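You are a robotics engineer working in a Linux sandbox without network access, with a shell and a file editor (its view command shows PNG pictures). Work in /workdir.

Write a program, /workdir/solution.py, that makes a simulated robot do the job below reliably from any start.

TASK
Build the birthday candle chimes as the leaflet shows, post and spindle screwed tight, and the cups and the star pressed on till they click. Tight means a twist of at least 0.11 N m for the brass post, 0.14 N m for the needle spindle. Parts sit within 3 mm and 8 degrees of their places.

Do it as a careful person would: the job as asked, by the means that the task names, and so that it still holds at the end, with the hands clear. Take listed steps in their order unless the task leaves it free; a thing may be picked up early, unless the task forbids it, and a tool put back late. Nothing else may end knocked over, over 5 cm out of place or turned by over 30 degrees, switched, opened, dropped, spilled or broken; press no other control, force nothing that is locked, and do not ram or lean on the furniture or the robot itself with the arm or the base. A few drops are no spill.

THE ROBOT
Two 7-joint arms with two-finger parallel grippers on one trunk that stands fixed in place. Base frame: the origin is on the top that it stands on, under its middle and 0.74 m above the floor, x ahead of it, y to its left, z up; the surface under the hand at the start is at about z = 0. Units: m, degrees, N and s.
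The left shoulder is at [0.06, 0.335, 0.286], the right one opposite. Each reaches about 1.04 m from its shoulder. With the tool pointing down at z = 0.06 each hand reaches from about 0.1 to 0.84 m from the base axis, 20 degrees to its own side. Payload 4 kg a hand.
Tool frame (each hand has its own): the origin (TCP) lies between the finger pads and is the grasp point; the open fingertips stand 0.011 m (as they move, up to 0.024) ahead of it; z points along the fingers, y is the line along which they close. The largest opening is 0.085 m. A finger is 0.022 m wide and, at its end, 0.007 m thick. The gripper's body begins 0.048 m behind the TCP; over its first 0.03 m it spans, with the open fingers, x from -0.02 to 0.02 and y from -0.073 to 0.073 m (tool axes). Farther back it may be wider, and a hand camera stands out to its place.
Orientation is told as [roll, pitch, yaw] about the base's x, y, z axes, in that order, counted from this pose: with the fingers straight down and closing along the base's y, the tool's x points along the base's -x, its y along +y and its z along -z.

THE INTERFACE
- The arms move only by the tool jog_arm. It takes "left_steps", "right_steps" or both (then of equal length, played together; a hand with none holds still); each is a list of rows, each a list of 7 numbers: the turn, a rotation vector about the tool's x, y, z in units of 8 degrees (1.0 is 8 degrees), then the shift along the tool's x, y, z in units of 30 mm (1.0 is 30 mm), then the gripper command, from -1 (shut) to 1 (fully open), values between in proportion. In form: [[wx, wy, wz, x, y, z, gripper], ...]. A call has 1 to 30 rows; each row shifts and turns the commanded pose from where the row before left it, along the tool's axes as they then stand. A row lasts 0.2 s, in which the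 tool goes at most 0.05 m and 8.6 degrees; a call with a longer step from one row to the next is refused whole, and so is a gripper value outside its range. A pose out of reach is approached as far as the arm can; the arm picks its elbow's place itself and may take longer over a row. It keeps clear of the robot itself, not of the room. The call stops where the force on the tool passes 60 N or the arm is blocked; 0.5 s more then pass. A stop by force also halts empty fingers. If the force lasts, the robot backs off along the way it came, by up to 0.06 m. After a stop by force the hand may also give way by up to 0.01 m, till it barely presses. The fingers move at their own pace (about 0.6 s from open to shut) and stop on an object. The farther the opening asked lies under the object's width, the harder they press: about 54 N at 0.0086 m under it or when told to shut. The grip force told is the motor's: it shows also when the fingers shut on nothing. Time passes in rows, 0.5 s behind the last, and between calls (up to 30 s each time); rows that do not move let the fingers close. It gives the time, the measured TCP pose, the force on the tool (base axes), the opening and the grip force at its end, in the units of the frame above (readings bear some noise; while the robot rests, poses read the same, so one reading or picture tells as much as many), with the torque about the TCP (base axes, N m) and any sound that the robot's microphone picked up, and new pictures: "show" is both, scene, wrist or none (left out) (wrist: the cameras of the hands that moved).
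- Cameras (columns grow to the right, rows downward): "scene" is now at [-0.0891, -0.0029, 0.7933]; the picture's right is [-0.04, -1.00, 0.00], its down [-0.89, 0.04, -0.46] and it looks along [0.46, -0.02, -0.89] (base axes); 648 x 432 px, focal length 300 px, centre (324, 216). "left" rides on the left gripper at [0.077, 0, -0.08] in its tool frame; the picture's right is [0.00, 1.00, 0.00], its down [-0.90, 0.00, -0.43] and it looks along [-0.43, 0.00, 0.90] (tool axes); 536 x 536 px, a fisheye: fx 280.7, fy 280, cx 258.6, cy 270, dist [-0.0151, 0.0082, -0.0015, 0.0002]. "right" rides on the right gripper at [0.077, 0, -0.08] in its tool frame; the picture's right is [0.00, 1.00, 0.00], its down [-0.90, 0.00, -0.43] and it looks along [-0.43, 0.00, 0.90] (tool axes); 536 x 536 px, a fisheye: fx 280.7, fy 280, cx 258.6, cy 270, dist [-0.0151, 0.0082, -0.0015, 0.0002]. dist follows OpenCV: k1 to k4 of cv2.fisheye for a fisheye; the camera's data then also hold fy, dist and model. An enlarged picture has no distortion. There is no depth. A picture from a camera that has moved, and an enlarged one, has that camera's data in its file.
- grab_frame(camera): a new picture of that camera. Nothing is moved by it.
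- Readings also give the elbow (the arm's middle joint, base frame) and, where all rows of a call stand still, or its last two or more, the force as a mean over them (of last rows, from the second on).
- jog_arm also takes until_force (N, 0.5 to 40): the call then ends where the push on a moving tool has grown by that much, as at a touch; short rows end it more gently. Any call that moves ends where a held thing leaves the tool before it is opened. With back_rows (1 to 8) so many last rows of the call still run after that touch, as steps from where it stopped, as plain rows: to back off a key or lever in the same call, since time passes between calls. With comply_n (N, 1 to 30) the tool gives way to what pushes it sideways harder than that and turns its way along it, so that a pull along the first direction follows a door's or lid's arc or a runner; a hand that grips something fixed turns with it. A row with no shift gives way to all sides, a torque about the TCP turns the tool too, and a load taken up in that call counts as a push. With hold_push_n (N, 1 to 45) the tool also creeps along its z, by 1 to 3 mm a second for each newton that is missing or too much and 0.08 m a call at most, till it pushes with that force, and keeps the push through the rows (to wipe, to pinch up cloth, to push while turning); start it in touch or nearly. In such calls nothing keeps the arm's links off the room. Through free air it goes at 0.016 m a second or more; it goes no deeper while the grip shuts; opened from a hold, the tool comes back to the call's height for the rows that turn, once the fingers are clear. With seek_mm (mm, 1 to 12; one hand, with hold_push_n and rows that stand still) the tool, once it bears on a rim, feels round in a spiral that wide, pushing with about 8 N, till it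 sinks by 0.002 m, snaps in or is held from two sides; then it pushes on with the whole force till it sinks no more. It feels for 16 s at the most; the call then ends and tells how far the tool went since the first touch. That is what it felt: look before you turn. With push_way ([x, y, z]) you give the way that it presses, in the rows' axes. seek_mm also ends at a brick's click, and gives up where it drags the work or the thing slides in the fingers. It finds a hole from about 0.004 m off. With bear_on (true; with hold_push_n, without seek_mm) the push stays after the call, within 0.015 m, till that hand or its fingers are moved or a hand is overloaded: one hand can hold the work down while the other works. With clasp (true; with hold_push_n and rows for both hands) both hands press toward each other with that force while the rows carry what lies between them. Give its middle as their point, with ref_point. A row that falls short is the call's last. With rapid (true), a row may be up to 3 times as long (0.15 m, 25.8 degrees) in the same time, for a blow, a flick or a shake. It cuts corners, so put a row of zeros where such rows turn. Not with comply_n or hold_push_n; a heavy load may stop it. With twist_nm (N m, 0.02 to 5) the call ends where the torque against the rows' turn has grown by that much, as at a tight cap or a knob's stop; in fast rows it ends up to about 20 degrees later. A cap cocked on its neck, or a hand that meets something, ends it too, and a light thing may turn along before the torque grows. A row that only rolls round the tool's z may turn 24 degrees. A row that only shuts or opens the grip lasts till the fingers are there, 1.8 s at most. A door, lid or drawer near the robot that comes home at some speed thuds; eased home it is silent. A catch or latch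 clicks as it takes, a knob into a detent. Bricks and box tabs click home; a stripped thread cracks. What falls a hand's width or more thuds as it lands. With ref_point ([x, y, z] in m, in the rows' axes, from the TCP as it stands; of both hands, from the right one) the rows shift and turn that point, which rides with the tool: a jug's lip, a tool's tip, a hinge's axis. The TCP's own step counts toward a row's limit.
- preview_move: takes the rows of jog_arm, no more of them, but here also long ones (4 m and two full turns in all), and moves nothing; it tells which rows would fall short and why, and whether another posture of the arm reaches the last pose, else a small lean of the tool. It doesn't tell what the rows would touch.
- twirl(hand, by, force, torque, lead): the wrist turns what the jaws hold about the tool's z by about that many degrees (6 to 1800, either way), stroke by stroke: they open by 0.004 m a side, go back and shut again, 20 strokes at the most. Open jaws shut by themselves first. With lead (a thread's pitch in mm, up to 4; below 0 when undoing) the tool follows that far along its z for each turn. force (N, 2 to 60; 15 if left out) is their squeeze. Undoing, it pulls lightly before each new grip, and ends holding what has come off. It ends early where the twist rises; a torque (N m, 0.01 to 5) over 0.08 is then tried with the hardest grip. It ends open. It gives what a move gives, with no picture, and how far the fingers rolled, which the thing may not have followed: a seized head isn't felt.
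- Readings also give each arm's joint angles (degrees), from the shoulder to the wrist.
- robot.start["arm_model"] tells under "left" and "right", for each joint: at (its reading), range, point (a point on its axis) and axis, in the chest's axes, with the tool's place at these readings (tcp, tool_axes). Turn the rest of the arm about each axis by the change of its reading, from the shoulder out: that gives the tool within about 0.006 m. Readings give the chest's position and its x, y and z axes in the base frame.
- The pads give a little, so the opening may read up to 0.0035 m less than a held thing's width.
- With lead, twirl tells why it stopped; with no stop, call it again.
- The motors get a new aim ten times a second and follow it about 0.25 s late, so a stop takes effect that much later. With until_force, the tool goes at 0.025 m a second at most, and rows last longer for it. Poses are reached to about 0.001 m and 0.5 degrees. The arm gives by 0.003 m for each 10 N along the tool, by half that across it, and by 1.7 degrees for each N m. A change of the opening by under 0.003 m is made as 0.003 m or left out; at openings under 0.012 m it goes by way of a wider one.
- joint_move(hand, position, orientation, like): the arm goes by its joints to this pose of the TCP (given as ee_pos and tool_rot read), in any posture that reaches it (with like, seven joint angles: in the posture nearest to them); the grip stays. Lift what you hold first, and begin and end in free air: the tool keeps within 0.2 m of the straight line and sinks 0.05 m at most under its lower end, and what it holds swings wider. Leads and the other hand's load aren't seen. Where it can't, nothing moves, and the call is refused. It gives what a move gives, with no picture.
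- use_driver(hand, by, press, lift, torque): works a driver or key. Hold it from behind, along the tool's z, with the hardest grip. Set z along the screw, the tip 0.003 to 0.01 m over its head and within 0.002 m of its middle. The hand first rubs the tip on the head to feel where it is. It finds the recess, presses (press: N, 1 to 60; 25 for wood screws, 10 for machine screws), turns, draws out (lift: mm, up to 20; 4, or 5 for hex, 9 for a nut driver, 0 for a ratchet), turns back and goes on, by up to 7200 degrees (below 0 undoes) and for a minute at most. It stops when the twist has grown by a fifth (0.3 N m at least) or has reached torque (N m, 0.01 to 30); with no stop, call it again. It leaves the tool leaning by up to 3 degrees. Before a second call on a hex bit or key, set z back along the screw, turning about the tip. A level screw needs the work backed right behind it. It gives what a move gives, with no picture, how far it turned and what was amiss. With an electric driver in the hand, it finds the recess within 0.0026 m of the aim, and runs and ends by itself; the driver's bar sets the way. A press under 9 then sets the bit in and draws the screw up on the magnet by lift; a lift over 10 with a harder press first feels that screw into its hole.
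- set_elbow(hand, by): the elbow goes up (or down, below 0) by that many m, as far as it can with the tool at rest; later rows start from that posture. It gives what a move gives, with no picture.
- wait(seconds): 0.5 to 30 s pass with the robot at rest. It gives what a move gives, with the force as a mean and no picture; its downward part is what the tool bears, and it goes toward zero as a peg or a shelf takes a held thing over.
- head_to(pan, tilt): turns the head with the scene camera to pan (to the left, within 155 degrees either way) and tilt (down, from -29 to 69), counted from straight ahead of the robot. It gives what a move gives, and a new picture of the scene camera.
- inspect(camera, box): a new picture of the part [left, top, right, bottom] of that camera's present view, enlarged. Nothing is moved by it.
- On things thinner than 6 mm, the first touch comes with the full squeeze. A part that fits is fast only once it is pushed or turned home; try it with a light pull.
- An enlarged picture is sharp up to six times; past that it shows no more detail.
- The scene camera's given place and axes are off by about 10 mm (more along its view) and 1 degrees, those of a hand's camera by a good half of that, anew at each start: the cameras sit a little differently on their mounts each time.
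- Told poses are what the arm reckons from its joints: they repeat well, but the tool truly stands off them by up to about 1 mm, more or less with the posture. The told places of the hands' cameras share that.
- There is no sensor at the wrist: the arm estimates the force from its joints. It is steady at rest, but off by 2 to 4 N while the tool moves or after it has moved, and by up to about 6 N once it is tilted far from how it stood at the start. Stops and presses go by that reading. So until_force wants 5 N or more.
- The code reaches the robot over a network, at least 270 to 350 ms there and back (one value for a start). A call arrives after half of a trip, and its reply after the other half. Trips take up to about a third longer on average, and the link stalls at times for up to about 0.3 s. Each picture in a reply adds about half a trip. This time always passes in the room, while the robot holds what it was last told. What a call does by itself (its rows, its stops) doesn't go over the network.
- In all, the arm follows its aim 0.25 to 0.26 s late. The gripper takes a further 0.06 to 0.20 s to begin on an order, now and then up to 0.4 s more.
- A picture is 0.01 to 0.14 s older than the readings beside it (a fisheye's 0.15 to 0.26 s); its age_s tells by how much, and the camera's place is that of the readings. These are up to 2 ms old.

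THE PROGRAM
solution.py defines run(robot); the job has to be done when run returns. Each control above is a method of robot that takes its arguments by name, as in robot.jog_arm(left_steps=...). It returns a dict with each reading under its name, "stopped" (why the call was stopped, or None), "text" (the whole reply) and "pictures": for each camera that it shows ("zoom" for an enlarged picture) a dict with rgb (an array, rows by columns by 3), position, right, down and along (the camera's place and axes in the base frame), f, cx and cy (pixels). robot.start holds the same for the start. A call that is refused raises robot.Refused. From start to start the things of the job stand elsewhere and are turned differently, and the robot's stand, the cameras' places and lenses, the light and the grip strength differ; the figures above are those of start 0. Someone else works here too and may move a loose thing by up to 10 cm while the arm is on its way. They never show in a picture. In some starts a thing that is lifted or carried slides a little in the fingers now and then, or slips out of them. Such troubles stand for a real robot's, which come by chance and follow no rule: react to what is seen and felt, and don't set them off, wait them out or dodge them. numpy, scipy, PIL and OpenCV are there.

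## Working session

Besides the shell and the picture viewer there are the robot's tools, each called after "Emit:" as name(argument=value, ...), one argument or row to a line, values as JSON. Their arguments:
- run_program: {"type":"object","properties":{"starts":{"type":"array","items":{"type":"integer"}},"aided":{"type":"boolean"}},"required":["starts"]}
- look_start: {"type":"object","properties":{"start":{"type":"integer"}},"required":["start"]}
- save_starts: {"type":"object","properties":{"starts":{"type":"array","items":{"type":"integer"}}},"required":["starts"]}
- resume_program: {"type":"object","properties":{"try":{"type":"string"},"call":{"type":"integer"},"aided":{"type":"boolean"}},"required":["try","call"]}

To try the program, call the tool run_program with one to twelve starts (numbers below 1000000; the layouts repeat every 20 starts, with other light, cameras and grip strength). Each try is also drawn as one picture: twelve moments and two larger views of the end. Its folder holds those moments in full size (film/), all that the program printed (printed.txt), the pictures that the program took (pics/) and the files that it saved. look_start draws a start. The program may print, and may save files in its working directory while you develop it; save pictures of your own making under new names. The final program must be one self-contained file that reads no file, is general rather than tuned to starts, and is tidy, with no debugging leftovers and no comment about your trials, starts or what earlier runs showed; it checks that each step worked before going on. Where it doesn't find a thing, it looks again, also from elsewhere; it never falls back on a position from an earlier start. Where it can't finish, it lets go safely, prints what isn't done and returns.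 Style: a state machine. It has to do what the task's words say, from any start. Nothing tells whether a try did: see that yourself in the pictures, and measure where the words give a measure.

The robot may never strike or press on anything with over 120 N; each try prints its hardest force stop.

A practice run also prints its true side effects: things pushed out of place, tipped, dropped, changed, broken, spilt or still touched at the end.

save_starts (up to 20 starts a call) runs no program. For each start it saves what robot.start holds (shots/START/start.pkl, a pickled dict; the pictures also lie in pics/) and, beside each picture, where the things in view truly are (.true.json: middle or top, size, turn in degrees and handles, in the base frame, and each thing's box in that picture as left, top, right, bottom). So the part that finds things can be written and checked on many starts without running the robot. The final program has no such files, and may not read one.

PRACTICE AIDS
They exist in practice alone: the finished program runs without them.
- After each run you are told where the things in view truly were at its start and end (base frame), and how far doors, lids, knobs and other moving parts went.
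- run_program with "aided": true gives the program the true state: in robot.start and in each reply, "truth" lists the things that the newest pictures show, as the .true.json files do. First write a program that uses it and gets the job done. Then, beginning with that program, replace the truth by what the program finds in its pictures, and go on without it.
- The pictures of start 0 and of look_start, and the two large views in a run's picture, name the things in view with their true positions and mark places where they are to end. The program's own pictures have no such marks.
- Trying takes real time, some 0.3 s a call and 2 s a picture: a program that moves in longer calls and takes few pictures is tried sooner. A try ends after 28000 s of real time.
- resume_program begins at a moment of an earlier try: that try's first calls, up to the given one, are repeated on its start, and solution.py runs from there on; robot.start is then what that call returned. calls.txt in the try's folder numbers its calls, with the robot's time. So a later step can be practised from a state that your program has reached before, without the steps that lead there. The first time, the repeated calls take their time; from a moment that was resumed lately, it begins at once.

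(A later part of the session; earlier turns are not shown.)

View /workdir/start0/pics/000_scene.png

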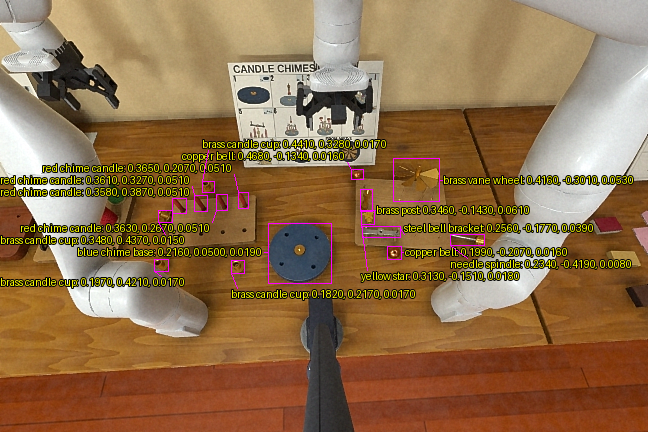

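```bash
cd /workdir; for r in 008 009 010 011; do echo "=== $r"; sed -n '/^def run/,$p' runs/${r}_start0/solution.py; echo "--- printed"; cut -c1-330 runs/${r}_start0/printed.txt | head -40; done
```

```text
=== 008
def run(robot):
    x = X(robot); L,R = x.L,x.R
    B=np.array([0.2157,0.0498,0]); BL=np.array([0.2169,0.0514,0])
    G=P([0.3457,-0.1425,0.0905],[0,0,90])
    R.grip(0.04); R.travel(up(G,0.06),0.2); R.go(G,step=0.01); R.say('grip',R.grip(0.0))
    R.go(up(G,0.04),step=0.01); R.say('lifted')
    D=P(B+[0,0,0.038+0.0785],[0,0,90])
    R.go(up(D,0.015)); R.say('over'); R.zoom(B+[0,0,0.05],0.09,'over')
    R.say('touch',R.go(up(D,-0.015),step=0.001,until_force=6)); R.zoom(B+[0,0,0.05],0.09,'touch')
    show_truth(x.head(B,0.25,'h0'),['post','base'])
    for i in range(4):
        rep=x.up(robot.twirl(hand='right',by=1800,force=20,torque=0.16,lead=1.0)); R.say('twirl',rep)
        show_truth(x.head(B,0.25,f'h{i+1}'),['post','base'])
        if rep['stopped']: print(rep['stopped'])
    R.aim=R.pose; R.zoom(B+[0,0,0.05],0.09,'screwed')
    print(rep['text'])
--- printed
grip 10.2 [0.3459, -0.143, 0.0907] [0.0, 0.2, 90.0] F [0.7, 2.2, -1.1] T [-0.28, 0.04, -0.09] w 0.0216 54.0 
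lifted 12.2 [0.346, -0.1434, 0.1309] [-0.1, 0.2, 90.0] F [-0.8, -0.3, -1.2] T [0.02, -0.16, -0.18] w 0.0216 53.3 
over 14.5 [0.216, 0.049, 0.1317] [-0.1, 0.0, 89.9] F [-0.3, -1.1, -1.8] T [0.12, -0.1, 0.01] w 0.0216 53.4 
touch 21.5 [0.2162, 0.0494, 0.1076] [-0.1, 0.0, 90.0] F [-0.7, 1.4, 0.5] T [-0.24, -0.23, 0.1] w 0.0216 54.1 stopped in row 28 (right hand): the force on the tool changed by as much as was asked; the commanded pose now lies on the row's line, as far along as the tool got
   truth blue chime base [0.216, 0.05, 0.019] 171.0 0 [0.0, 0.038]
   truth brass post [0.216, 0.05, 0.078] -97.0 0 [0.029, 0.126]
twirl 87.6 [0.2165, 0.0499, 0.1057] [-0.1, 0.2, 139.6] F [-0.1, 0.9, -1.4] T [-0.27, 0.01, -0.04] w 0.0324 0.1 fingers rolled: 1030.0 | strokes: 6
   truth blue chime base [0.216, 0.05, 0.019] 171.0 0 [0.0, 0.038]
   truth brass post [0.216, 0.05, 0.075] -48.0 0 [0.026, 0.123]
twirl 101.6 [0.2164, 0.05, 0.1054] [0.0, 0.3, 157.7] F [1.1, 0.6, -1.3] T [-0.21, 0.11, -0.04] w 0.0324 0.1 fingers rolled: 32.0 | strokes: 2 | stopped: the twist at the wrist rose to the torque asked for
   truth blue chime base [0.216, 0.05, 0.019] 171.0 0 [0.0, 0.038]
   truth brass post [0.216, 0.05, 0.075] -90.0 0 [0.026, 0.123]
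the twist at the wrist rose to the torque asked for
twirl 113.8 [0.2163, 0.05, 0.1054] [0.0, 0.3, 154.9] F [1.6, 0.7, -1.2] T [-0.03, 0.14, 0.01] w 0.0324 0.0 fingers rolled: 1.0 | strokes: 2 | stopped: the twist at the wrist rose to the torque asked for
   truth blue chime base [0.216, 0.05, 0.019] 171.0 0 [0.0, 0.038]
   truth brass post [0.216, 0.05, 0.075] -93.0 0 [0.026, 0.123]
the twist at the wrist rose to the torque asked for
twirl 126.1 [0.2161, 0.0501, 0.1054] [-0.1, 0.3, 152.1] F [-0.5, 1.6, -2.9] T [-0.33, -0.06, 0.01] w 0.0324 0.0 fingers rolled: 1.0 | strokes: 2 | stopped: the twist at the wrist rose to the torque asked for
   truth blue chime base [0.216, 0.05, 0.019] 171.0 0 [0.0, 0.038]
   truth brass post [0.216, 0.05, 0.075] -93.0 0 [0.026, 0.123]
the twist at the wrist rose to the torque asked for
time: 126.1
left_ee_pos: [0.5162, 0.5178, 0.2752]
left_tool_rot: [0.0, 0.0, 0.0]
left_contact_force: [0.2, 0.2, -0.2]
left_mean force: [0.18, 0.24, -0.15]
left_ft_torque: [-0.04, 0.0, 0.02]
left_width: 0.0852
left_finger_force: 0.2
left_joint angles: [4.0, 30.6, 44.7, 78.7, -21.4, 79.3, -139.4]
left_elbow: [0.2779, 0.322, 0.6461]
right_ee_pos: [0.2161, 0.0501, 0.1054]
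right_tool_rot: [-0.1, 0.3, 152.1]
right_contact_force: [-0.5, 1.6, -2.9]
right_mean force: [-0.5, 1.75, -2.79]
right_ft_torque: [-0.33, -0.06, 0.01]
right_width: 0.0324
right_finger_force: 0.0
right_joint angles: [72.0, 29.2, 6.0, 110.2, -4.1, 40.8, -91.6]
right_elbow: [0.1291, -0.1359, 0.6531]
=== 009
def run(robot):
    x = X(robot); L,R = x.L,x.R
    B=np.array([0.2157,0.0498,0])
    for tq in [0.2,0.25,0.3,0.4,0.5,0.7,1.0]:
        rep=x.up(robot.twirl(hand='right',by=120,force=20,torque=tq,lead=1.0)); R.say(f'twirl {tq}',rep)
        show_truth(x.head(B,0.25,f'h'),['post','base'])
--- printed
twirl 0.2 113.4 [0.2164, 0.0498, 0.1052] [0.0, 0.2, 149.1] F [-0.1, 0.9, -1.0] T [-0.08, -0.07, -0.02] w 0.0324 0.0 fingers rolled: 2.0 | strokes: 2 | stopped: the twist at the wrist rose to the torque asked for
   truth blue chime base [0.216, 0.05, 0.019] 171.0 0 [0.0, 0.038]
   truth brass post [0.216, 0.05, 0.075] -95.0 0 [0.026, 0.123]
twirl 0.25 126.4 [0.2163, 0.0498, 0.1052] [0.0, 0.2, 138.6] F [1.0, 2.2, -2.3] T [-0.32, 0.09, -0.07] w 0.0324 0.3 fingers rolled: 2.0 | strokes: 2 | stopped: the twist at the wrist rose to the torque asked for
   truth blue chime base [0.216, 0.05, 0.019] 171.0 0 [0.0, 0.038]
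   truth brass post [0.216, 0.05, 0.075] -95.0 0 [0.026, 0.123]
twirl 0.3 139.2 [0.216, 0.0501, 0.1051] [-0.1, 0.1, 129.2] F [-0.8, 2.5, -1.5] T [-0.38, -0.13, 0.1] w 0.0324 0.1 fingers rolled: 2.0 | strokes: 2 | stopped: the twist at the wrist rose to the torque asked for
   truth blue chime base [0.216, 0.05, 0.019] 171.0 0 [0.0, 0.038]
   truth brass post [0.216, 0.05, 0.075] -96.0 0 [0.026, 0.123]
twirl 0.4 153.8 [0.2162, 0.05, 0.1052] [-0.1, 0.1, 91.7] F [-0.7, 3.4, -1.3] T [-0.47, -0.13, -0.01] w 0.0324 0.0 fingers rolled: 32.0 | strokes: 2 | stopped: the twist at the wrist rose to the torque asked for
   truth blue chime base [0.216, 0.05, 0.019] 171.0 0 [0.0, 0.038]
   truth brass post [0.216, 0.05, 0.075] -96.0 0 [0.026, 0.123]
twirl 0.5 180.2 [0.2163, 0.0503, 0.1051] [-0.1, 0.1, 91.8] F [-0.5, 1.7, -0.8] T [-0.29, -0.13, -0.05] w 0.0324 0.0 fingers rolled: 120.0 | strokes: 3
   truth blue chime base [0.216, 0.05, 0.019] 171.0 0 [0.0, 0.038]
   truth brass post [0.216, 0.05, 0.075] -97.0 0 [0.026, 0.123]
twirl 0.7 198.3 [0.2162, 0.0497, 0.105] [-0.1, -0.1, 92.1] F [1.0, 1.0, -0.8] T [-0.08, 0.02, 0.01] w 0.0324 0.1 fingers rolled: 120.0 | strokes: 2
   truth blue chime base [0.216, 0.05, 0.019] 171.0 0 [0.0, 0.038]
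   truth brass post [0.216, 0.05, 0.075] -97.0 0 [0.026, 0.123]
twirl 1.0 214.5 [0.2163, 0.0491, 0.105] [0.0, -0.2, 92.5] F [1.4, 0.8, -1.9] T [-0.16, 0.13, -0.01] w 0.0324 0.0 fingers rolled: 120.0 | strokes: 2
   truth blue chime base [0.216, 0.05, 0.019] 171.0 0 [0.0, 0.038]
   truth brass post [0.216, 0.05, 0.075] -97.0 0 [0.026, 0.123]
=== 010
def run(robot):
    x = X(robot); L,R = x.L,x.R
    B=np.array([0.2157,0.0498,0]); BL=np.array([0.2169,0.0514,0])
    R.g=-0.24
    R.say('tw',x.up(robot.twirl(hand='right',by=120,force=20,torque=0.3,lead=1.0))); R.aim=R.pose
    R.go(up(R.aim,0.1)); R.travel(P([0.4,-0.35,0.28],[0,0,90]),0.25)
    holes=[BL+rot('z',171.3+45+90*k)@[0.06,0,0] for k in range(4)]
    cups=[([0.4416,0.3301,0],[0,0,-90]),([0.183,0.218,0],[0,20,-90]),([0.198,0.422,0],[0,-0,0])]
    for k,hk in [(0,2)]:
        G=P(np.array(cups[k][0])+[0,0,0.0395],[0,0,-90])
        L.grip(0.036); L.travel(up(G,0.06),0.22); L.go(G,step=0.01); L.say('grip',L.grip(0.0))
        D=P(holes[hk]+[0,0,0.0395+0.010],[0,0,171.3+45+90*hk+180])
        L.go(up(G,0.04),step=0.01); L.travel(up(D,0.022),0.2); L.say('over'); L.zoom(holes[hk]+[0,0,0.035],0.07,f'over{k}')
        L.say('touch',L.go(up(D,-0.003),step=0.001,until_force=6)); L.zoom(holes[hk]+[0,0,0.035],0.07,f'touch{k}')
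        for f in [10,15,20,30,40]:
            L.say(f'push {f}',x.up(robot.jog_arm(left_steps=[[0,0,0,0,0,0,L.g]]*10,hold_push_n=f)))
            show_truth(x.head(B,0.25,f'h'),['cup'])
        L.aim=L.pose
        L.say('pull',L.go(up(L.aim,0.004),step=0.001,until_force=6))
        L.grip(0.036); L.go(up(D,0.1)); L.zoom(holes[hk]+[0,0,0.035],0.07,f'done{k}')
        G=P([0.3665,0.2089,0.006+0.07],[0,0,180])
        L.grip(0.03); L.travel(up(G,0.07),0.22); L.go(G,step=0.01); L.say('grip',L.grip(0.010))
        D=P(holes[hk]+[0,0,0.025+0.07],[0,0,171.3+45+90*hk+180])
        L.go(up(G,0.04),step=0.01); L.travel(up(D,0.028),0.22); L.say('over'); L.zoom(holes[hk]+[0,0,0.07],0.12,f'cover{k}')
        L.say('touch',L.go(up(D,-0.003),step=0.001,until_force=6)); L.zoom(holes[hk]+[0,0,0.07],0.12,f'ctouch{k}')
        L.grip(0.03); L.go(up(D,0.1)); show_truth(x.head(B,0.25,f'h'),['candle'])
        L.travel(P([0.4,0.35,0.28],[0,0,-90]),0.25)
    G=P([0.256,-0.177,0.022+0.022],[0,0,83])
    R.grip(0.04); R.travel(up(G,0.07),0.22); R.zoom([0.256,-0.177,0.03],0.13,'brk'); R.go(G,step=0.01); R.say('grip',R.grip(0.0))
    D=P(B+[0,0,0.106+0.022],[0,0,81.3])
    R.go(up(G,0.04),step=0.01); R.travel(up(D,0.027),0.2); R.say('over'); R.zoom(B+[0,0,0.125],0.12,'bover')
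    R.say('touch',R.go(up(D,-0.003),step=0.001,until_force=6)); R.zoom(B+[0,0,0.125],0.12,'btouch')
    R.grip(0.04); R.go(up(D,0.1)); show_truth(x.head(B,0.25,f'h'),['bracket'])
--- printed
tw 114.2 [0.2161, 0.05, 0.1052] [-0.1, 0.2, 138.1] F [1.6, 0.1, -0.9] T [0.0, 0.12, -0.05] w 0.0324 0.0 fingers rolled: 17.0 | strokes: 2 | stopped: the twist at the wrist rose to the torque asked for
grip 131.0 [0.4413, 0.3307, 0.0398] [-0.1, 0.1, -89.9] F [1.2, 0.3, 3.1] T [0.05, 0.26, -0.13] w 0.02 53.9 
over 137.8 [0.2648, 0.0869, 0.0713] [0.2, -0.1, -143.7] F [2.0, 0.0, 1.5] T [0.09, 0.35, 0.01] w 0.02 53.3 
touch 143.5 [0.2661, 0.0869, 0.054] [0.2, -0.1, -143.7] F [1.9, -0.1, 1.3] T [0.14, 0.05, -0.01] w 0.02 53.0 stopped in row 21 (left hand): the force on the tool changed by as much as was asked; the commanded pose now lies on the row's line, as far along as the tool got
push 10 147.1 [0.2662, 0.0867, 0.0538] [0.3, 0.0, -143.7] F [1.8, 1.3, 10.8] T [0.2, 0.07, -0.02] w 0.02 53.6 
   truth brass candle cup [0.197, 0.421, 0.017] 106.0 0 [0.0, 0.033]
   truth brass candle cup [0.348, 0.437, 0.015] -27.0 41 [-0.014, 0.044]
   truth brass candle cup [0.182, 0.217, 0.017] 95.0 0 [0.0, 0.033]
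   truth brass candle cup [0.264, 0.085, 0.031] -172.0 0 [0.014, 0.047]
push 15 151.2 [0.2663, 0.0866, 0.0538] [0.3, 0.0, -143.7] F [1.1, 2.2, 16.0] T [0.23, 0.1, -0.03] w 0.02 53.4 
   truth brass candle cup [0.197, 0.421, 0.017] 106.0 0 [0.0, 0.033]
   truth brass candle cup [0.348, 0.437, 0.015] -27.0 41 [-0.014, 0.044]
   truth brass candle cup [0.182, 0.217, 0.017] 95.0 0 [0.0, 0.033]
   truth brass candle cup [0.264, 0.085, 0.031] -172.0 0 [0.014, 0.047]
push 20 154.7 [0.2664, 0.0866, 0.0537] [0.3, 0.0, -143.7] F [0.9, 2.5, 18.7] T [0.25, 0.13, -0.04] w 0.02 53.2 
   truth brass candle cup [0.197, 0.421, 0.017] 106.0 0 [0.0, 0.033]
   truth brass candle cup [0.348, 0.437, 0.015] -27.0 41 [-0.014, 0.044]
   truth brass candle cup [0.182, 0.217, 0.017] 95.0 0 [0.0, 0.033]
   truth brass candle cup [0.265, 0.085, 0.031] -173.0 0 [0.014, 0.047]
push 30 158.3 [0.2664, 0.087, 0.0508] [0.2, -0.1, -143.6] F [-1.0, 2.7, 28.4] T [0.42, 0.12, -0.05] w 0.02 53.4 heard: snap
   truth brass candle cup [0.197, 0.421, 0.017] 106.0 0 [0.0, 0.033]
   truth brass candle cup [0.348, 0.437, 0.015] -27.0 41 [-0.014, 0.044]
   truth brass candle cup [0.182, 0.217, 0.017] 95.0 0 [0.0, 0.033]
   truth brass candle cup [0.265, 0.085, 0.03] -173.0 0 [0.013, 0.046]
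push 40 161.8 [0.2664, 0.087, 0.0507] [0.2, 0.0, -143.6] F [-2.5, 4.4, 41.6] T [0.49, 0.18, -0.04] w 0.02 54.0 
   truth brass candle cup [0.197, 0.421, 0.017] 106.0 0 [0.0, 0.033]
   truth brass candle cup [0.348, 0.437, 0.015] -27.0 41 [-0.014, 0.044]
   truth brass candle cup [0.182, 0.217, 0.017] 95.0 0 [0.0, 0.033]
   truth brass candle cup [0.265, 0.085, 0.03] -173.0 0 [0.013, 0.046]
pull 163.6 [0.2663, 0.0872, 0.0507] [0.1, 0.0, -143.6] F [-0.6, -2.2, -0.1] T [0.31, -0.09, 0.07] w 0.02 53.3 stopped in row 2 (left hand): the force on the tool changed by as much as was asked; the commanded pose now lies on the row's line, as far along as the tool got
grip 176.4 [0.3659, 0.2084, 0.0755] [0.0, -0.1, 179.8] F [1.8, -1.0, 1.9] T [0.14, 0.23, -0.07] w 0.0128 17.4 
over 182.5 [0.2638, 0.0872, 0.1227] [-0.2, 0.0, -143.8] F [1.8, -1.7, 1.8] T [0.34, 0.31, -0.02] w 0.0128 17.2 
touch 190.5 [0.2647, 0.0865, 0.0958] [-0.2, 0.0, -143.8] F [2.6, -0.8, 0.6] T [0.14, 0.37, -0.13] w 0.0128 17.4 stopped in row 30 (left hand): the force on the tool changed by as much as was asked; the commanded pose now lies on the row's line, as far along as the tool got
   truth red chime candle [0.358, 0.387, 0.051] -88.0 0 [0.006, 0.096]
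   truth red chime candle [0.361, 0.327, 0.051] -88.0 0 [0.006, 0.096]
   truth red chime candle [0.363, 0.267, 0.051] -88.0 0 [0.006, 0.096]
   truth red chime candle [0.264, 0.085, 0.071] -51.0 0 [0.027, 0.116]
   truth brass candle cup [0.197, 0.421, 0.017] 106.0 0 [0.0, 0.033]
   truth brass candle cup [0.348, 0.437, 0.015] -27.0 41 [-0.014, 0.044]
   truth brass candle cup [0.182, 0.217, 0.017] 95.0 0 [0.0, 0.033]
=== 011
def run(robot):
    x = X(robot); L,R = x.L,x.R
    for k,v in robot.wait(seconds=0.5).items(): x.last[k]=v
    R.aim=R.pose; L.aim=L.pose
    B=np.array([0.2157,0.0498,0])
    ax=np.array([0.352,0.914,-0.12]); ax/=np.linalg.norm(ax)
    foot=np.array([0.218,-0.464,0.012]); mid=foot+ax*0.04
    R.grip(0.04)
    for i,(az,t) in enumerate([(160,0),(69+180,0),(69,25)]):
        Rm=lean(az,t,True); T=lookpose(mid,0.19,R2rpy(Rm)); R.travel(T,0.22 if i==0 else 0.1); R.zoom(mid,0.13,f'sp{i}'); R.say('look')
    S=frame(foot,axes_from(ax,[0,0,1]))
    nut=foot+ax*0.013
    Rm=lean(69,45,True); G=backoff(frame(nut,Rm),0.024-0.002)
    R.travel(backoff(G,0.06),0); R.zoom(mid,0.13,'sp3'); R.go(G,step=0.01); R.say('at'); R.say('grip',R.grip(0)); R.zoom(nut,0.1,'spgrip')
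    rel=inv(G)@S
    R.go(up(G,0.03),step=0.01); R.go(up(G,0.2)); R.zoom((R.pose@rel)[:3,3],0.1,'spheld')
    best=None
    for az in [-60,-45,-80,-20]:
        # yaw of the upright spindle so that the tool leans toward az
        D0=frame(B+[0,0,0.135],np.eye(3))@inv(rel); b=-D0[:3,2]; a0=np.degrees(np.arctan2(b[1],b[0]))
        D=frame(B+[0,0,0.135],rot('z',az-a0))@inv(rel)
        if R.travel(up(D,0.03),0.22) is not None: break
    R.say('over'); R.go(D,step=0.01); R.zoom(B+[0,0,0.135],0.08,'spover')
    pickle.dump(rel,open('rel.pkl','wb'))
    R.say('touch',R.go(up(D,-0.022),step=0.001,until_force=6)); R.zoom(B+[0,0,0.135],0.08,'sptouch')
    show_truth(x.head(B+[0,0,0.1],0.25,f'h'),['spindle','bracket'])
--- printed
  preview: right hand would fall short: row 3 (row 3: joint 4 at its end (1 is at the shoulder); short by 0.029 m and 0.0 degrees; another posture of the arm reaches the last pose)
look 245.1 [0.2365, -0.4286, 0.0987] [-0.2, -0.1, 159.8] F [-1.8, 1.3, -0.7] T [-0.24, -0.24, 0.03] w 0.04 0.2 
look 250.4 [0.2349, -0.4231, 0.0994] [-0.2, 0.1, -111.0] F [-0.5, 3.2, -1.8] T [-0.46, -0.05, 0.12] w 0.04 0.0 
  preview: right hand would fall short: row 2, 3, 4 (row 2: joint 4 at its end (1 is at the shoulder); short by 0.015 m and 90.0 degrees; another posture of the arm reaches the last pose)
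look 260.6 [0.2446, -0.3955, 0.0915] [0.0, 25.1, 68.8] F [-2.0, -0.2, -2.0] T [-0.22, -0.19, 0.01] w 0.04 0.0 
at 265.9 [0.228, -0.4378, 0.0263] [-0.3, 45.0, 68.7] F [-2.5, -0.8, -1.3] T [-0.28, -0.17, 0.04] w 0.04 0.1 
grip 267.4 [0.2282, -0.4373, 0.0255] [-0.3, 45.0, 68.7] F [-3.1, -1.2, -1.3] T [-0.2, -0.25, 0.16] w 0.0216 53.6 
over 277.2 [0.2242, 0.0351, 0.1915] [-0.2, -52.1, 120.2] F [-0.2, 0.2, -1.1] T [0.08, -0.16, -0.07] w 0.0216 53.6 
touch 284.6 [0.2243, 0.0352, 0.1437] [0.0, -52.3, 120.1] F [-2.4, 4.6, -1.7] T [0.06, -0.22, 0.05] w 0.0216 53.8 stopped in row 21 (right hand): the force on the tool changed by as much as was asked; the commanded pose now lies on the row's line, as far along as the tool got
   truth steel bell bracket [0.216, 0.05, 0.123] -98.0 0 [0.106, 0.14]
   truth needle spindle [0.217, 0.049, 0.166] -48.0 0 [0.122, 0.21]
```

```bash
cd /workdir; for r in 014 015 016 017; do echo "=== $r"; sed -n '/^def run/,$p' runs/${r}_start0/solution.py; echo "--- printed"; cut -c1-300 runs/${r}_start0/printed.txt | head -30; done
```

```text
=== 014
def run(robot):
    x = X(robot); L,R = x.L,x.R
    for k,v in robot.wait(seconds=0.5).items(): x.last[k]=v
    R.aim=R.pose; L.aim=L.pose; R.g=0.03/0.0425-1
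    B=np.array([0.2157,0.0498,0])
    R.go(up(R.aim,0.004)); R.go(P(B+[0,0,0.161],[0,0,90])); R.say('at'); R.zoom(B+[0,0,0.135],0.05,'a0')
    R.say('grip',R.grip(0.019)); R.zoom(B+[0,0,0.135],0.05,'a1')
    R.say('grip',R.grip(0.0)); R.zoom(B+[0,0,0.135],0.05,'a2')
    show_truth(x.head(B+[0,0,0.1],0.25,f'h'),['spindle','base'])
    R.say('open',R.grip(0.03))
    for i in range(5):
        rep=x.up(robot.twirl(hand='right',by=60,force=20,torque=0.3,lead=1.0)); R.say('tw',rep)
        show_truth(x.head(B+[0,0,0.1],0.25,f'h'),['spindle','base'])
    R.zoom(B+[0,0,0.135],0.05,'a3')
--- printed
at 312.3 [0.2156, 0.0501, 0.1613] [0.2, -0.3, 90.1] F [-0.2, 2.0, -3.2] T [-0.33, -0.07, 0.02] w 0.0304 0.2 
grip 314.3 [0.2162, 0.0504, 0.162] [0.2, -0.3, 90.1] F [0.9, 1.0, 1.4] T [0.02, -0.04, -0.08] w 0.0184 0.1 
grip 316.8 [0.2158, 0.0498, 0.1626] [0.0, -0.1, 90.0] F [-0.6, -0.3, 2.9] T [-0.15, -0.34, 0.0] w 0.006 51.8 
   truth blue chime base [0.216, 0.05, 0.019] 171.0 0 [0.0, 0.038]
   truth needle spindle [0.216, 0.05, 0.164] -48.0 0 [0.12, 0.208]
open 320.6 [0.2158, 0.0497, 0.1625] [0.0, -0.1, 90.0] F [-1.1, 0.1, -2.1] T [-0.1, -0.34, -0.02] w 0.03 0.1 
tw 343.5 [0.2168, 0.0495, 0.1626] [-0.2, -0.4, 150.1] F [-0.6, 1.1, 0.6] T [-0.21, -0.11, -0.04] w 0.0128 0.0 fingers rolled: 60.0 | strokes: 2
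   truth blue chime base [0.216, 0.05, 0.019] 171.0 0 [0.0, 0.038]
   truth needle spindle [0.216, 0.05, 0.164] -66.0 0 [0.12, 0.208]
tw 357.4 [0.2167, 0.0496, 0.1622] [-0.1, -0.3, 151.4] F [-0.6, 3.4, -1.1] T [-0.54, 0.03, -0.04] w 0.0128 0.0 fingers rolled: 60.0 | strokes: 2
   truth blue chime base [0.216, 0.05, 0.019] 171.0 0 [0.0, 0.038]
   truth needle spindle [0.216, 0.05, 0.164] -117.0 0 [0.12, 0.208]
tw 371.3 [0.2165, 0.0496, 0.1621] [0.1, -0.2, 136.2] F [-0.6, 0.8, 0.1] T [-0.14, -0.11, -0.09] w 0.0128 0.0 fingers rolled: 60.0 | strokes: 1
   truth blue chime base [0.216, 0.05, 0.019] 171.0 0 [0.0, 0.038]
   truth needle spindle [0.216, 0.05, 0.164] -171.0 0 [0.12, 0.208]
tw 394.8 [0.2166, 0.0501, 0.1622] [-0.1, -0.1, -164.0] F [-1.0, 0.8, 0.5] T [-0.16, -0.14, -0.07] w 0.0128 0.0 fingers rolled: 60.0 | strokes: 2
   truth blue chime base [0.216, 0.05, 0.019] 171.0 0 [0.0, 0.038]
   truth needle spindle [0.216, 0.05, 0.164] 147.0 0 [0.12, 0.208]
tw 402.2 [0.2164, 0.0499, 0.162] [-0.1, -0.1, 136.3] F [0.8, 1.4, -0.3] T [-0.24, 0.09, -0.08] w 0.0128 0.1 fingers rolled: 60.0 | strokes: 1
   truth blue chime base [0.216, 0.05, 0.019] 171.0 0 [0.0, 0.038]
   truth needle spindle [0.216, 0.05, 0.163] 87.0 0 [0.119, 0.207]
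=== 015
def run(robot):
    x = X(robot); L,R = x.L,x.R
    for k,v in robot.wait(seconds=0.5).items(): x.last[k]=v
    R.aim=R.pose; L.aim=L.pose; R.g=0.03/0.0425-1
    B=np.array([0.2197,0.0472,0])
    def tz():
        rep=x.up(robot.wait(seconds=0.5)); F=np.array(R['contact_force']); T=np.array(R['ft_torque']); d=np.array(R['ee_pos'])-B
        return np.round([T[2],(T+np.cross(d,F))[2]],2), F
    R.go(P(B+[0,0,0.175],[0,0,-98])); R.say('grip',R.grip(0)); print(tz())
    for i in range(5):
        R.go(R.aim@frame(R=rot('z',8))); print('needle',i,tz())
    show_truth(x.head(B+[0,0,0.1],0.25,f'h'),['spindle','base','bracket'])
    R.grip(0.04); R.go(up(R.aim,0.09))
    G=backoff(frame(B+[0,0,0.125],lean(-10,30,False)),0.019)
    R.travel(backoff(G,0.06),0.25); R.go(G,step=0.01); R.say('grip',R.grip(0)); print(tz()); R.zoom(B+[0,0,0.125],0.08,'g0')
    for i in range(1,13):
        R.go(frame(B,rot('z',-4*i))@frame(-B)@G); print('nut',i,tz(),R['width'],[l for l in x.last['text'].split('\n') if 'heard' in l])
        if i%3==0: show_truth(x.head(B+[0,0,0.1],0.25,f'h'),['spindle','base','bracket'])
    R.zoom(B+[0,0,0.125],0.08,'g1')
    R.grip(0.04); print(tz()); R.go(backoff(R.aim,0.08))
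    show_truth(x.head(B+[0,0,0.1],0.25,f'h'),['spindle','base','bracket'])
--- printed
grip 637.4 [0.2196, 0.0466, 0.1746] [0.0, -0.1, -97.8] F [0.2, 0.7, -2.2] T [-0.04, 0.02, -0.01] w 0.006 51.9 
(array([0., 0.]), array([ 0.4,  0.7, -2.3]))
needle 0 (array([0.02, 0.02]), array([-1. ,  0.1, -1.2]))
needle 1 (array([-0.05, -0.05]), array([-0.9, -0.3, -2.1]))
needle 2 (array([-0.01, -0.01]), array([-2.3,  0.5, -1.6]))
needle 3 (array([-0.06, -0.06]), array([-0.6,  2. , -0.5]))
needle 4 (array([0.01, 0.01]), array([-3.3,  0.3, -1.1]))
   truth blue chime base [0.22, 0.047, 0.019] 172.0 0 [0.0, 0.038]
   truth steel bell bracket [0.22, 0.048, 0.123] -98.0 0 [0.106, 0.14]
   truth needle spindle [0.22, 0.047, 0.158] -44.0 0 [0.114, 0.202]
grip 664.3 [0.2289, 0.0455, 0.1416] [-0.1, -29.9, 170.3] F [-0.5, 0.8, -1.4] T [0.27, 0.1, -0.23] w 0.0216 53.5 
(array([-0.24, -0.23]), array([-0.4,  1.4, -1.1]))
nut 1 (array([0.07, 0.07]), array([-0.7, -0.3, -1.6])) 0.0216 []
nut 2 (array([-0.05, -0.03]), array([-1.1,  3.1, -0.8])) 0.0216 []
nut 3 (array([-0.07, -0.08]), array([-1.9, -0.2, -0.9])) 0.0216 []
   truth blue chime base [0.22, 0.047, 0.019] 172.0 0 [0.0, 0.038]
   truth steel bell bracket [0.22, 0.048, 0.123] -100.0 0 [0.106, 0.14]
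   truth needle spindle [0.22, 0.047, 0.158] -55.0 0 [0.114, 0.202]
nut 4 (array([ 0.  , -0.01]), array([-1.2, -0.5, -0.6])) 0.0216 []
nut 5 (array([0.13, 0.15]), array([-0.5,  2.7, -0.7])) 0.0216 []
nut 6 (array([0.31, 0.35]), array([0.8, 4.7, 0.1])) 0.0216 []
   truth blue chime base [0.22, 0.047, 0.019] 172.0 0 [0.0, 0.038]
   truth steel bell bracket [0.22, 0.047, 0.123] -100.0 0 [0.106, 0.14]
   truth needle spindle [0.22, 0.047, 0.158] -63.0 0 [0.114, 0.202]
nut 7 (array([0.33, 0.37]), array([ 0.2,  5.4, -0.9])) 0.022 []
nut 8 (array([0.22, 0.24]), array([ 0.5,  2.5, -0.3])) 0.022 []
nut 9 (array([0.22, 0.25]), array([0.5, 4.5, 0.1])) 0.022 []
   truth blue chime base [0.22, 0.047, 0.019] 172.0 0 [0.0, 0.038]
   truth steel bell bracket [0.22, 0.047, 0.123] -100.0 0 [0.106, 0.14]
   truth needle spindle [0.22, 0.047, 0.158] -65.0 0 [0.114, 0.202]
=== 016
def run(robot):
    x = XX(robot); L,R = x.L,x.R
    for k,v in robot.wait(seconds=0.5).items(): x.last[k]=v
    R.aim=R.pose; L.aim=L.pose
    B=np.array([0.2197,0.0472,0]); tr=lambda *k: show_truth(x.head(np.array([0.3,-0.1,0.05]),0.6,'h'),k)
    R.grip(0.05); R.go(up(R.aim,0.11))
    BR=frame(B+[0,0,0.106],rot('z',-98))
    def place(rel,goal,lift,name,azs,w,below=0.003,mid=0.01):
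        b=-(inv(rel))[:3,2]; 
        for az in azs:
            D=goal@frame(turn=rot('z',az))@inv(rel)
            if R.travel(up(D,lift+0.012),0.26) is not None: break
        R.go(up(D,lift),step=0.01); e=up(D,lift)[:3,3]-R.pose[:3,3]; R.say('over'); R.zoom(goal[:3,3]+[0,0,lift+mid],0.14,name+'_over')
        D=D.copy(); D[:2,3]+=e[:2]
        R.go(up(D,lift-0.002)); R.say('touch',R.go(up(D,-below),step=0.002,until_force=6)); R.zoom(goal[:3,3]+[0,0,mid],0.14,name+'_touch')
        return D
    # far bell
    S=frame([0.464,-0.1345,0.0075],axes_from([0.383,0.037,0.923],[1,0,0]))
    S=looks(R,S,BELL,0.01,0.08,[[0,0,-20]],'bell')
    S=frame(S[:3,3],axes_from(S[:3,2],[0,0,-1]))
    G=grasp(S,0.004,0,-22,0.005); R.travel(backoff(G,0.04),0); R.go(G,step=0.01); R.say('grip',R.grip(0.033)); rel=inv(G)@S
    R.go(up(G,0.03),step=0.015); R.go(up(G,0.1)); R.zoom(apply(R.pose@rel,[0,0,0.01]),0.08,'bell_held')
    place(rel,BR@frame([0.044,0,0.008]),0.032,'bell',[180,0],0.05); tr('copper')
    R.grip(0.046); R.go(backoff(R.aim,0.04),step=0.02); R.go(up(R.aim,0.1)); tr('copper','base')
    # wheel
    S=frame([0.416,-0.301,0.053],rot('y',7)@rot('z',-91))@frame([0,0,-0.047])
    S=looks(R,S,WHEEL,0.06,0.17,[[0,0,0],[0,0,60]],'wheel',dist=0.24,H=0.1)
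    G=grasp(S,0.079,90,0,0.008); R.grip(0.035); R.travel(backoff(G,0.04),0); R.go(G,step=0.01); R.say('grip',R.grip(0.0)); rel=inv(G)@S
    R.go(up(G,0.03),step=0.015); R.go(up(G,0.2)); R.zoom(apply(R.pose@rel,[0,0,0.06]),0.12,'wheel_held'); tr('wheel')
    goal=frame(B+[0,0,0.202-0.052-0.03],rot('z',-98))
    place(rel,goal,0.036,'wheel',[0,90,180,270],0.03,0.004,0.05); tr('wheel','base')
    R.grip(0.03); tr('wheel'); R.go(up(R.aim,0.05),step=0.02); tr('wheel','copper'); R.zoom(B+[0,0,0.19],0.17,'wheel_on')
    x.up(robot.wait(seconds=2)); tr('wheel')
--- printed
bell fit [ 0.4632 -0.1344  0.0087] [0.384 0.017 0.923] 0.92
grip 647.8 [0.4654, -0.1333, 0.0302] [0.0, 0.7, 2.6] F [-1.7, 0.5, -1.0] T [-0.1, -0.21, 0.0] w 0.0356 15.2 
  preview: right hand would fall short: row 2, 3 (row 2: joint 3, 7 at its end (1 is at the shoulder); short by 0.212 m and 62.0 degrees; another posture of the arm reaches the last pose)
over 671.1 [0.213, -0.0031, 0.166] [0.1, -21.8, 81.7] F [0.8, 3.7, 0.7] T [-0.53, 0.08, 0.1] w 0.0356 15.5 
touch 677.6 [0.2129, -0.0031, 0.1359] [0.2, -22.0, 81.8] F [0.5, 1.7, 0.5] T [-0.06, 0.05, 0.03] w 0.0356 15.9 stopped in row 17 (right hand): the force on the tool changed by as much as was asked; the commanded pose now lies on the row's line, as far along as the tool got
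   truth copper bell [0.214, 0.004, 0.124] 178.0 1 [0.114, 0.135]
   truth copper bell [0.199, -0.207, 0.016] 64.0 21 [-0.002, 0.033]
   truth blue chime base [0.22, 0.047, 0.019] 172.0 0 [0.0, 0.038]
   truth copper bell [0.214, 0.004, 0.124] 178.0 0 [0.114, 0.134]
   truth copper bell [0.199, -0.207, 0.016] 64.0 21 [-0.002, 0.033]
wheel fit [ 0.4105 -0.3011  0.0058] [ 0.115 -0.004  0.993] 0.8
grip 702.5 [0.4211, -0.3001, 0.0995] [0.1, 6.4, -0.4] F [-0.2, 0.1, 1.3] T [0.02, -0.08, 0.02] w 0.016 54.1 
   truth brass vane wheel [0.416, -0.3, 0.253] -91.0 7 [0.198, 0.308]
  preview: right hand would fall short: row 2, 3 (row 2: the arm would meet the robot's body; short by 0.086 m and 2.0 degrees; another posture of the arm reaches the last pose)
over 723.6 [0.2197, 0.0475, 0.2505] [0.1, 0.2, -8.2] F [-1.1, 2.2, 0.4] T [-0.34, -0.1, 0.0] w 0.016 53.6 
touch 729.8 [0.2194, 0.0475, 0.2218] [0.1, 0.2, -8.2] F [0.0, 1.9, -1.0] T [-0.33, 0.04, 0.01] w 0.016 52.8 stopped in row 17 (right hand): the force on the tool changed by as much as was asked; the commanded pose now lies on the row's line, as far along as the tool got
   truth blue chime base [0.22, 0.047, 0.019] 172.0 0 [0.0, 0.038]
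   truth brass vane wheel [0.22, 0.047, 0.175] -99.0 1 [0.127, 0.223]
   truth brass vane wheel [0.22, 0.047, 0.175] -99.0 0 [0.128, 0.222]
   truth copper bell [0.214, 0.004, 0.124] 178.0 0 [0.114, 0.134]
   truth copper bell [0.199, -0.207, 0.016] 64.0 21 [-0.002, 0.033]
   truth brass vane wheel [0.22, 0.047, 0.175] -99.0 0 [0.128, 0.222]
   truth brass vane wheel [0.22, 0.047, 0.175] -99.0 0 [0.128, 0.222]
=== 017
def run(robot):
    x = XX(robot); L,R = x.L,x.R
    for k,v in robot.wait(seconds=0.5).items(): x.last[k]=v
    R.aim=R.pose; L.aim=L.pose
    B=np.array([0.2197,0.0472,0]); tr=lambda *k: show_truth(x.head(np.array([0.3,-0.1,0.05]),0.6,'h'),k)
    R.grip(0.035); R.go(up(R.aim,0.11))
    def place(rel,goal,lift,name,azs,w,below=0.003,mid=0.01,size=0.07):
        for az in azs:
            D=goal@frame(turn=rot('z',az))@inv(rel)
            if R.travel(up(D,lift+0.012),0.28) is not None: break
        R.go(up(D,lift),step=0.01); e=up(D,lift)[:3,3]-R.pose[:3,3]; R.say('over'); R.zoom(goal[:3,3]+[0,0,lift+mid],size,name+'_over')
        D=D.copy(); D[:2,3]+=e[:2]
        R.go(up(D,lift-0.002)); R.say('touch',R.go(up(D,-below),step=0.002,until_force=6)); R.zoom(goal[:3,3]+[0,0,mid],size,name+'_touch')
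        return D
    S=frame([0.4105,-0.3011,0.0058],axes_from([0.115,-0.004,0.993],rot('z',-91)@X))
    G=grasp(S,0.079,270,0,0.008); R.travel(backoff(G,0.04),0.24); R.go(G,step=0.01); R.say('grip',R.grip(0.0)); rel=inv(G)@S
    R.go(up(G,0.03),step=0.015)
    place(rel,frame(B+[0,0,0.128],rot('z',-98)),0.03,'wheel',[0,90,180,270],0.03,0.004,0.07)
    R.grip(0.036); R.go(up(R.aim,0.05),step=0.025); tr('wheel')
    ax=unit(np.array([0.993,0.031,-0.118])); sx=unit(np.cross(Z,ax)); S=frame([0.289,-0.1516,0.0207],np.c_[sx,np.cross(ax,sx),ax])
    R.travel(P([0.3,-0.22,0.26],[0,0,180]),0.26); R.zoom([0.34,-0.24,0.01],0.36,'board0')
    S=looks(R,S,STAR,0.024,0.08,[[0,0,180]],'star',sig=(.004,.004,.0003,.02,.02,.1),dist=0.17)
    ax=S[:3,2]; az=np.degrees(np.arctan2(ax[1],ax[0])); Rm=lean(az,36,True)
    corner=apply(S,[0,0,0.0135]); corner[2]=0.012+0.002
    G=frame(corner-Rm@[-0.011,0,0.0238],Rm)
    R.travel(backoff(G,0.04),0); R.zoom(apply(S,[0,0,0.024]),0.08,'star_pre'); R.go(G,step=0.01); R.say('at'); R.say('grip',R.grip(0.019)); rel=inv(R.pose)@S; R.zoom(apply(S,[0,0,0.02]),0.07,'star_grip')
    R.go(up(G,0.03),step=0.015); R.go(up(G,0.12)); v=View(R.zoom(apply(R.pose@rel,[0,0,0.02]),0.07,'star_held'),FIX)
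    T,_,s=fit(STAR,R.pose@rel,[v],(.001,.001,.001,.05,.05,.05),(12,8,5,3,3)); print('held',np.round(between(R.pose@rel,T)*[1e3,1e3,1e3,57,57,57],1),s); cv2.imwrite('star_heldfit.png',overlay(STAR,T,v,1)); tr('star')
    b=-inv(rel)[:3,2]; a0=np.degrees(np.arctan2(b[1],b[0]))
    place(rel,frame(B+[0,0,0.2145],rot('z',-8-a0)),0.012,'star',[0],0.03,0.002,0.01); tr('star','wheel')
    R.grip(0.036); R.go(backoff(R.aim,0.05),step=0.02); tr('star','wheel'); R.zoom(B+[0,0,0.23],0.09,'star_free')
    R.go(up(R.aim,0.05)); G=P(B+[0,0,0.2145+0.022+0.024],[0,0,82]); R.grip(0.02)
    R.travel(up(G,0.04),0.3); R.zoom(B+[0,0,0.23],0.09,'star_top'); R.go(G,step=0.01); R.say('grip',R.grip(0.0))
    for f in [10,20,30,40]:
        R.say(f'push {f}',x.up(robot.jog_arm(right_steps=[[0,0,0,0,0,0,R.g]]*6,hold_push_n=f))); tr('star','wheel')
    R.aim=R.pose; R.zoom(B+[0,0,0.23],0.07,'star_pressed'); R.grip(0.02); R.go(up(R.aim,0.06)); tr('star','wheel','base'); R.zoom(B+[0,0,0.21],0.16,'star_done')
    R.travel(lookpose([0.33,-0.24,0.01],0.33,[-30,0,180],8),0.25); R.zoom([0.34,-0.24,0.01],0.34,'board1')
--- printed
grip 645.8 [0.4225, -0.3009, 0.0988] [-0.3, -6.7, 179.3] F [-0.1, 0.7, -0.4] T [-0.05, -0.01, 0.12] w 0.016 53.6 
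over 654.0 [0.2204, 0.0475, 0.2519] [-0.1, 0.0, 172.3] F [-0.5, 1.6, -1.3] T [-0.15, -0.07, -0.02] w 0.016 53.4 
touch 660.1 [0.2196, 0.0474, 0.2216] [0.0, 0.0, 172.3] F [-0.3, 1.9, 0.1] T [-0.26, -0.03, 0.07] w 0.016 53.6 stopped in row 16 (right hand): the force on the tool changed by as much as was asked; the commanded pose now lies on the row's line, as far along as the tool got
   truth brass vane wheel [0.22, 0.047, 0.175] -98.0 0 [0.128, 0.222]
star fit [ 0.2894 -0.151   0.0208] [ 0.996  0.031 -0.089] 0.88
at 681.9 [0.3071, -0.1509, 0.0389] [0.3, 36.3, 1.8] F [-1.1, -1.2, -1.5] T [0.03, 0.06, -0.23] w 0.0356 0.1 
grip 683.2 [0.3072, -0.151, 0.0386] [0.3, 36.3, 1.8] F [-0.7, -1.0, -1.4] T [0.05, 0.14, -0.17] w 0.0236 19.4 
held [-0.4 -0.6 -0.8 -3.6  0.  -0.2] 0.5412450362480907
   truth yellow star [0.313, -0.151, 0.138] 92.0 97 [0.127, 0.149]
over 696.6 [0.2388, 0.0444, 0.2418] [0.6, -59.0, 171.1] F [0.0, -1.6, -1.2] T [0.23, 0.09, -0.29] w 0.0236 19.4 
touch 701.1 [0.2387, 0.0451, 0.2312] [0.6, -59.1, 171.1] F [-0.3, -1.9, 0.9] T [0.1, 0.09, -0.34] w 0.0236 19.5 stopped in row 7 (right hand): the force on the tool changed by as much as was asked; the commanded pose now lies on the row's line, as far along as the tool got
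   truth brass vane wheel [0.22, 0.047, 0.175] -98.0 2 [0.126, 0.224]
   truth yellow star [0.219, 0.048, 0.239] -103.0 2 [0.215, 0.263]
   truth brass vane wheel [0.22, 0.047, 0.175] -98.0 0 [0.128, 0.223]
   truth yellow star [0.22, 0.048, 0.239] -103.0 0 [0.215, 0.263]
grip 717.7 [0.2195, 0.0473, 0.2607] [-0.3, 0.0, 82.1] F [-1.1, 2.8, 0.7] T [-0.39, -0.16, -0.08] w 0.006 53.1 
push 10 720.0 [0.2198, 0.0471, 0.2595] [-0.1, -0.1, 82.2] F [-2.4, 0.8, 9.4] T [-0.55, -0.09, -0.1] w 0.006 52.5 heard: snap
   truth brass vane wheel [0.22, 0.048, 0.175] -98.0 0 [0.128, 0.222]
   truth yellow star [0.22, 0.048, 0.238] -98.0 0 [0.214, 0.262]
push 20 722.7 [0.2202, 0.0472, 0.2594] [0.0, -0.1, 82.2] F [-3.5, -1.3, 19.9] T [-0.57, -0.02, -0.03] w 0.006 53.0 
   truth brass vane wheel [0.22, 0.048, 0.175] -98.0 1 [0.127, 0.223]
   truth yellow star [0.22, 0.048, 0.238] -98.0 0 [0.214, 0.262]
push 30 725.6 [0.2202, 0.0477, 0.2589] [0.0, -0.4, 82.2] F [-3.3, -1.9, 29.8] T [-0.6, -0.01, -0.04] w 0.006 53.3 
   truth brass vane wheel [0.22, 0.047, 0.175] -98.0 1 [0.126, 0.224]
   truth yellow star [0.221, 0.049, 0.238] -98.0 1 [0.214, 0.262]
push 40 728.4 [0.2212, 0.0502, 0.258] [0.1, -1.1, 82.2] F [-5.0, -0.8, 40.6] T [-0.36, -0.03, -0.07] w 0.006 53.0 
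   truth brass vane wheel [0.22, 0.046, 0.175] -98.0 5 [0.122, 0.227]
   truth yellow star [0.221, 0.051, 0.238] -98.0 5 [0.212, 0.263]
   truth blue chime base [0.22, 0.047, 0.019] 172.0 0 [0.0, 0.038]
   truth brass vane wheel [0.22, 0.046, 0.175] -98.0 4 [0.123, 0.227]
```

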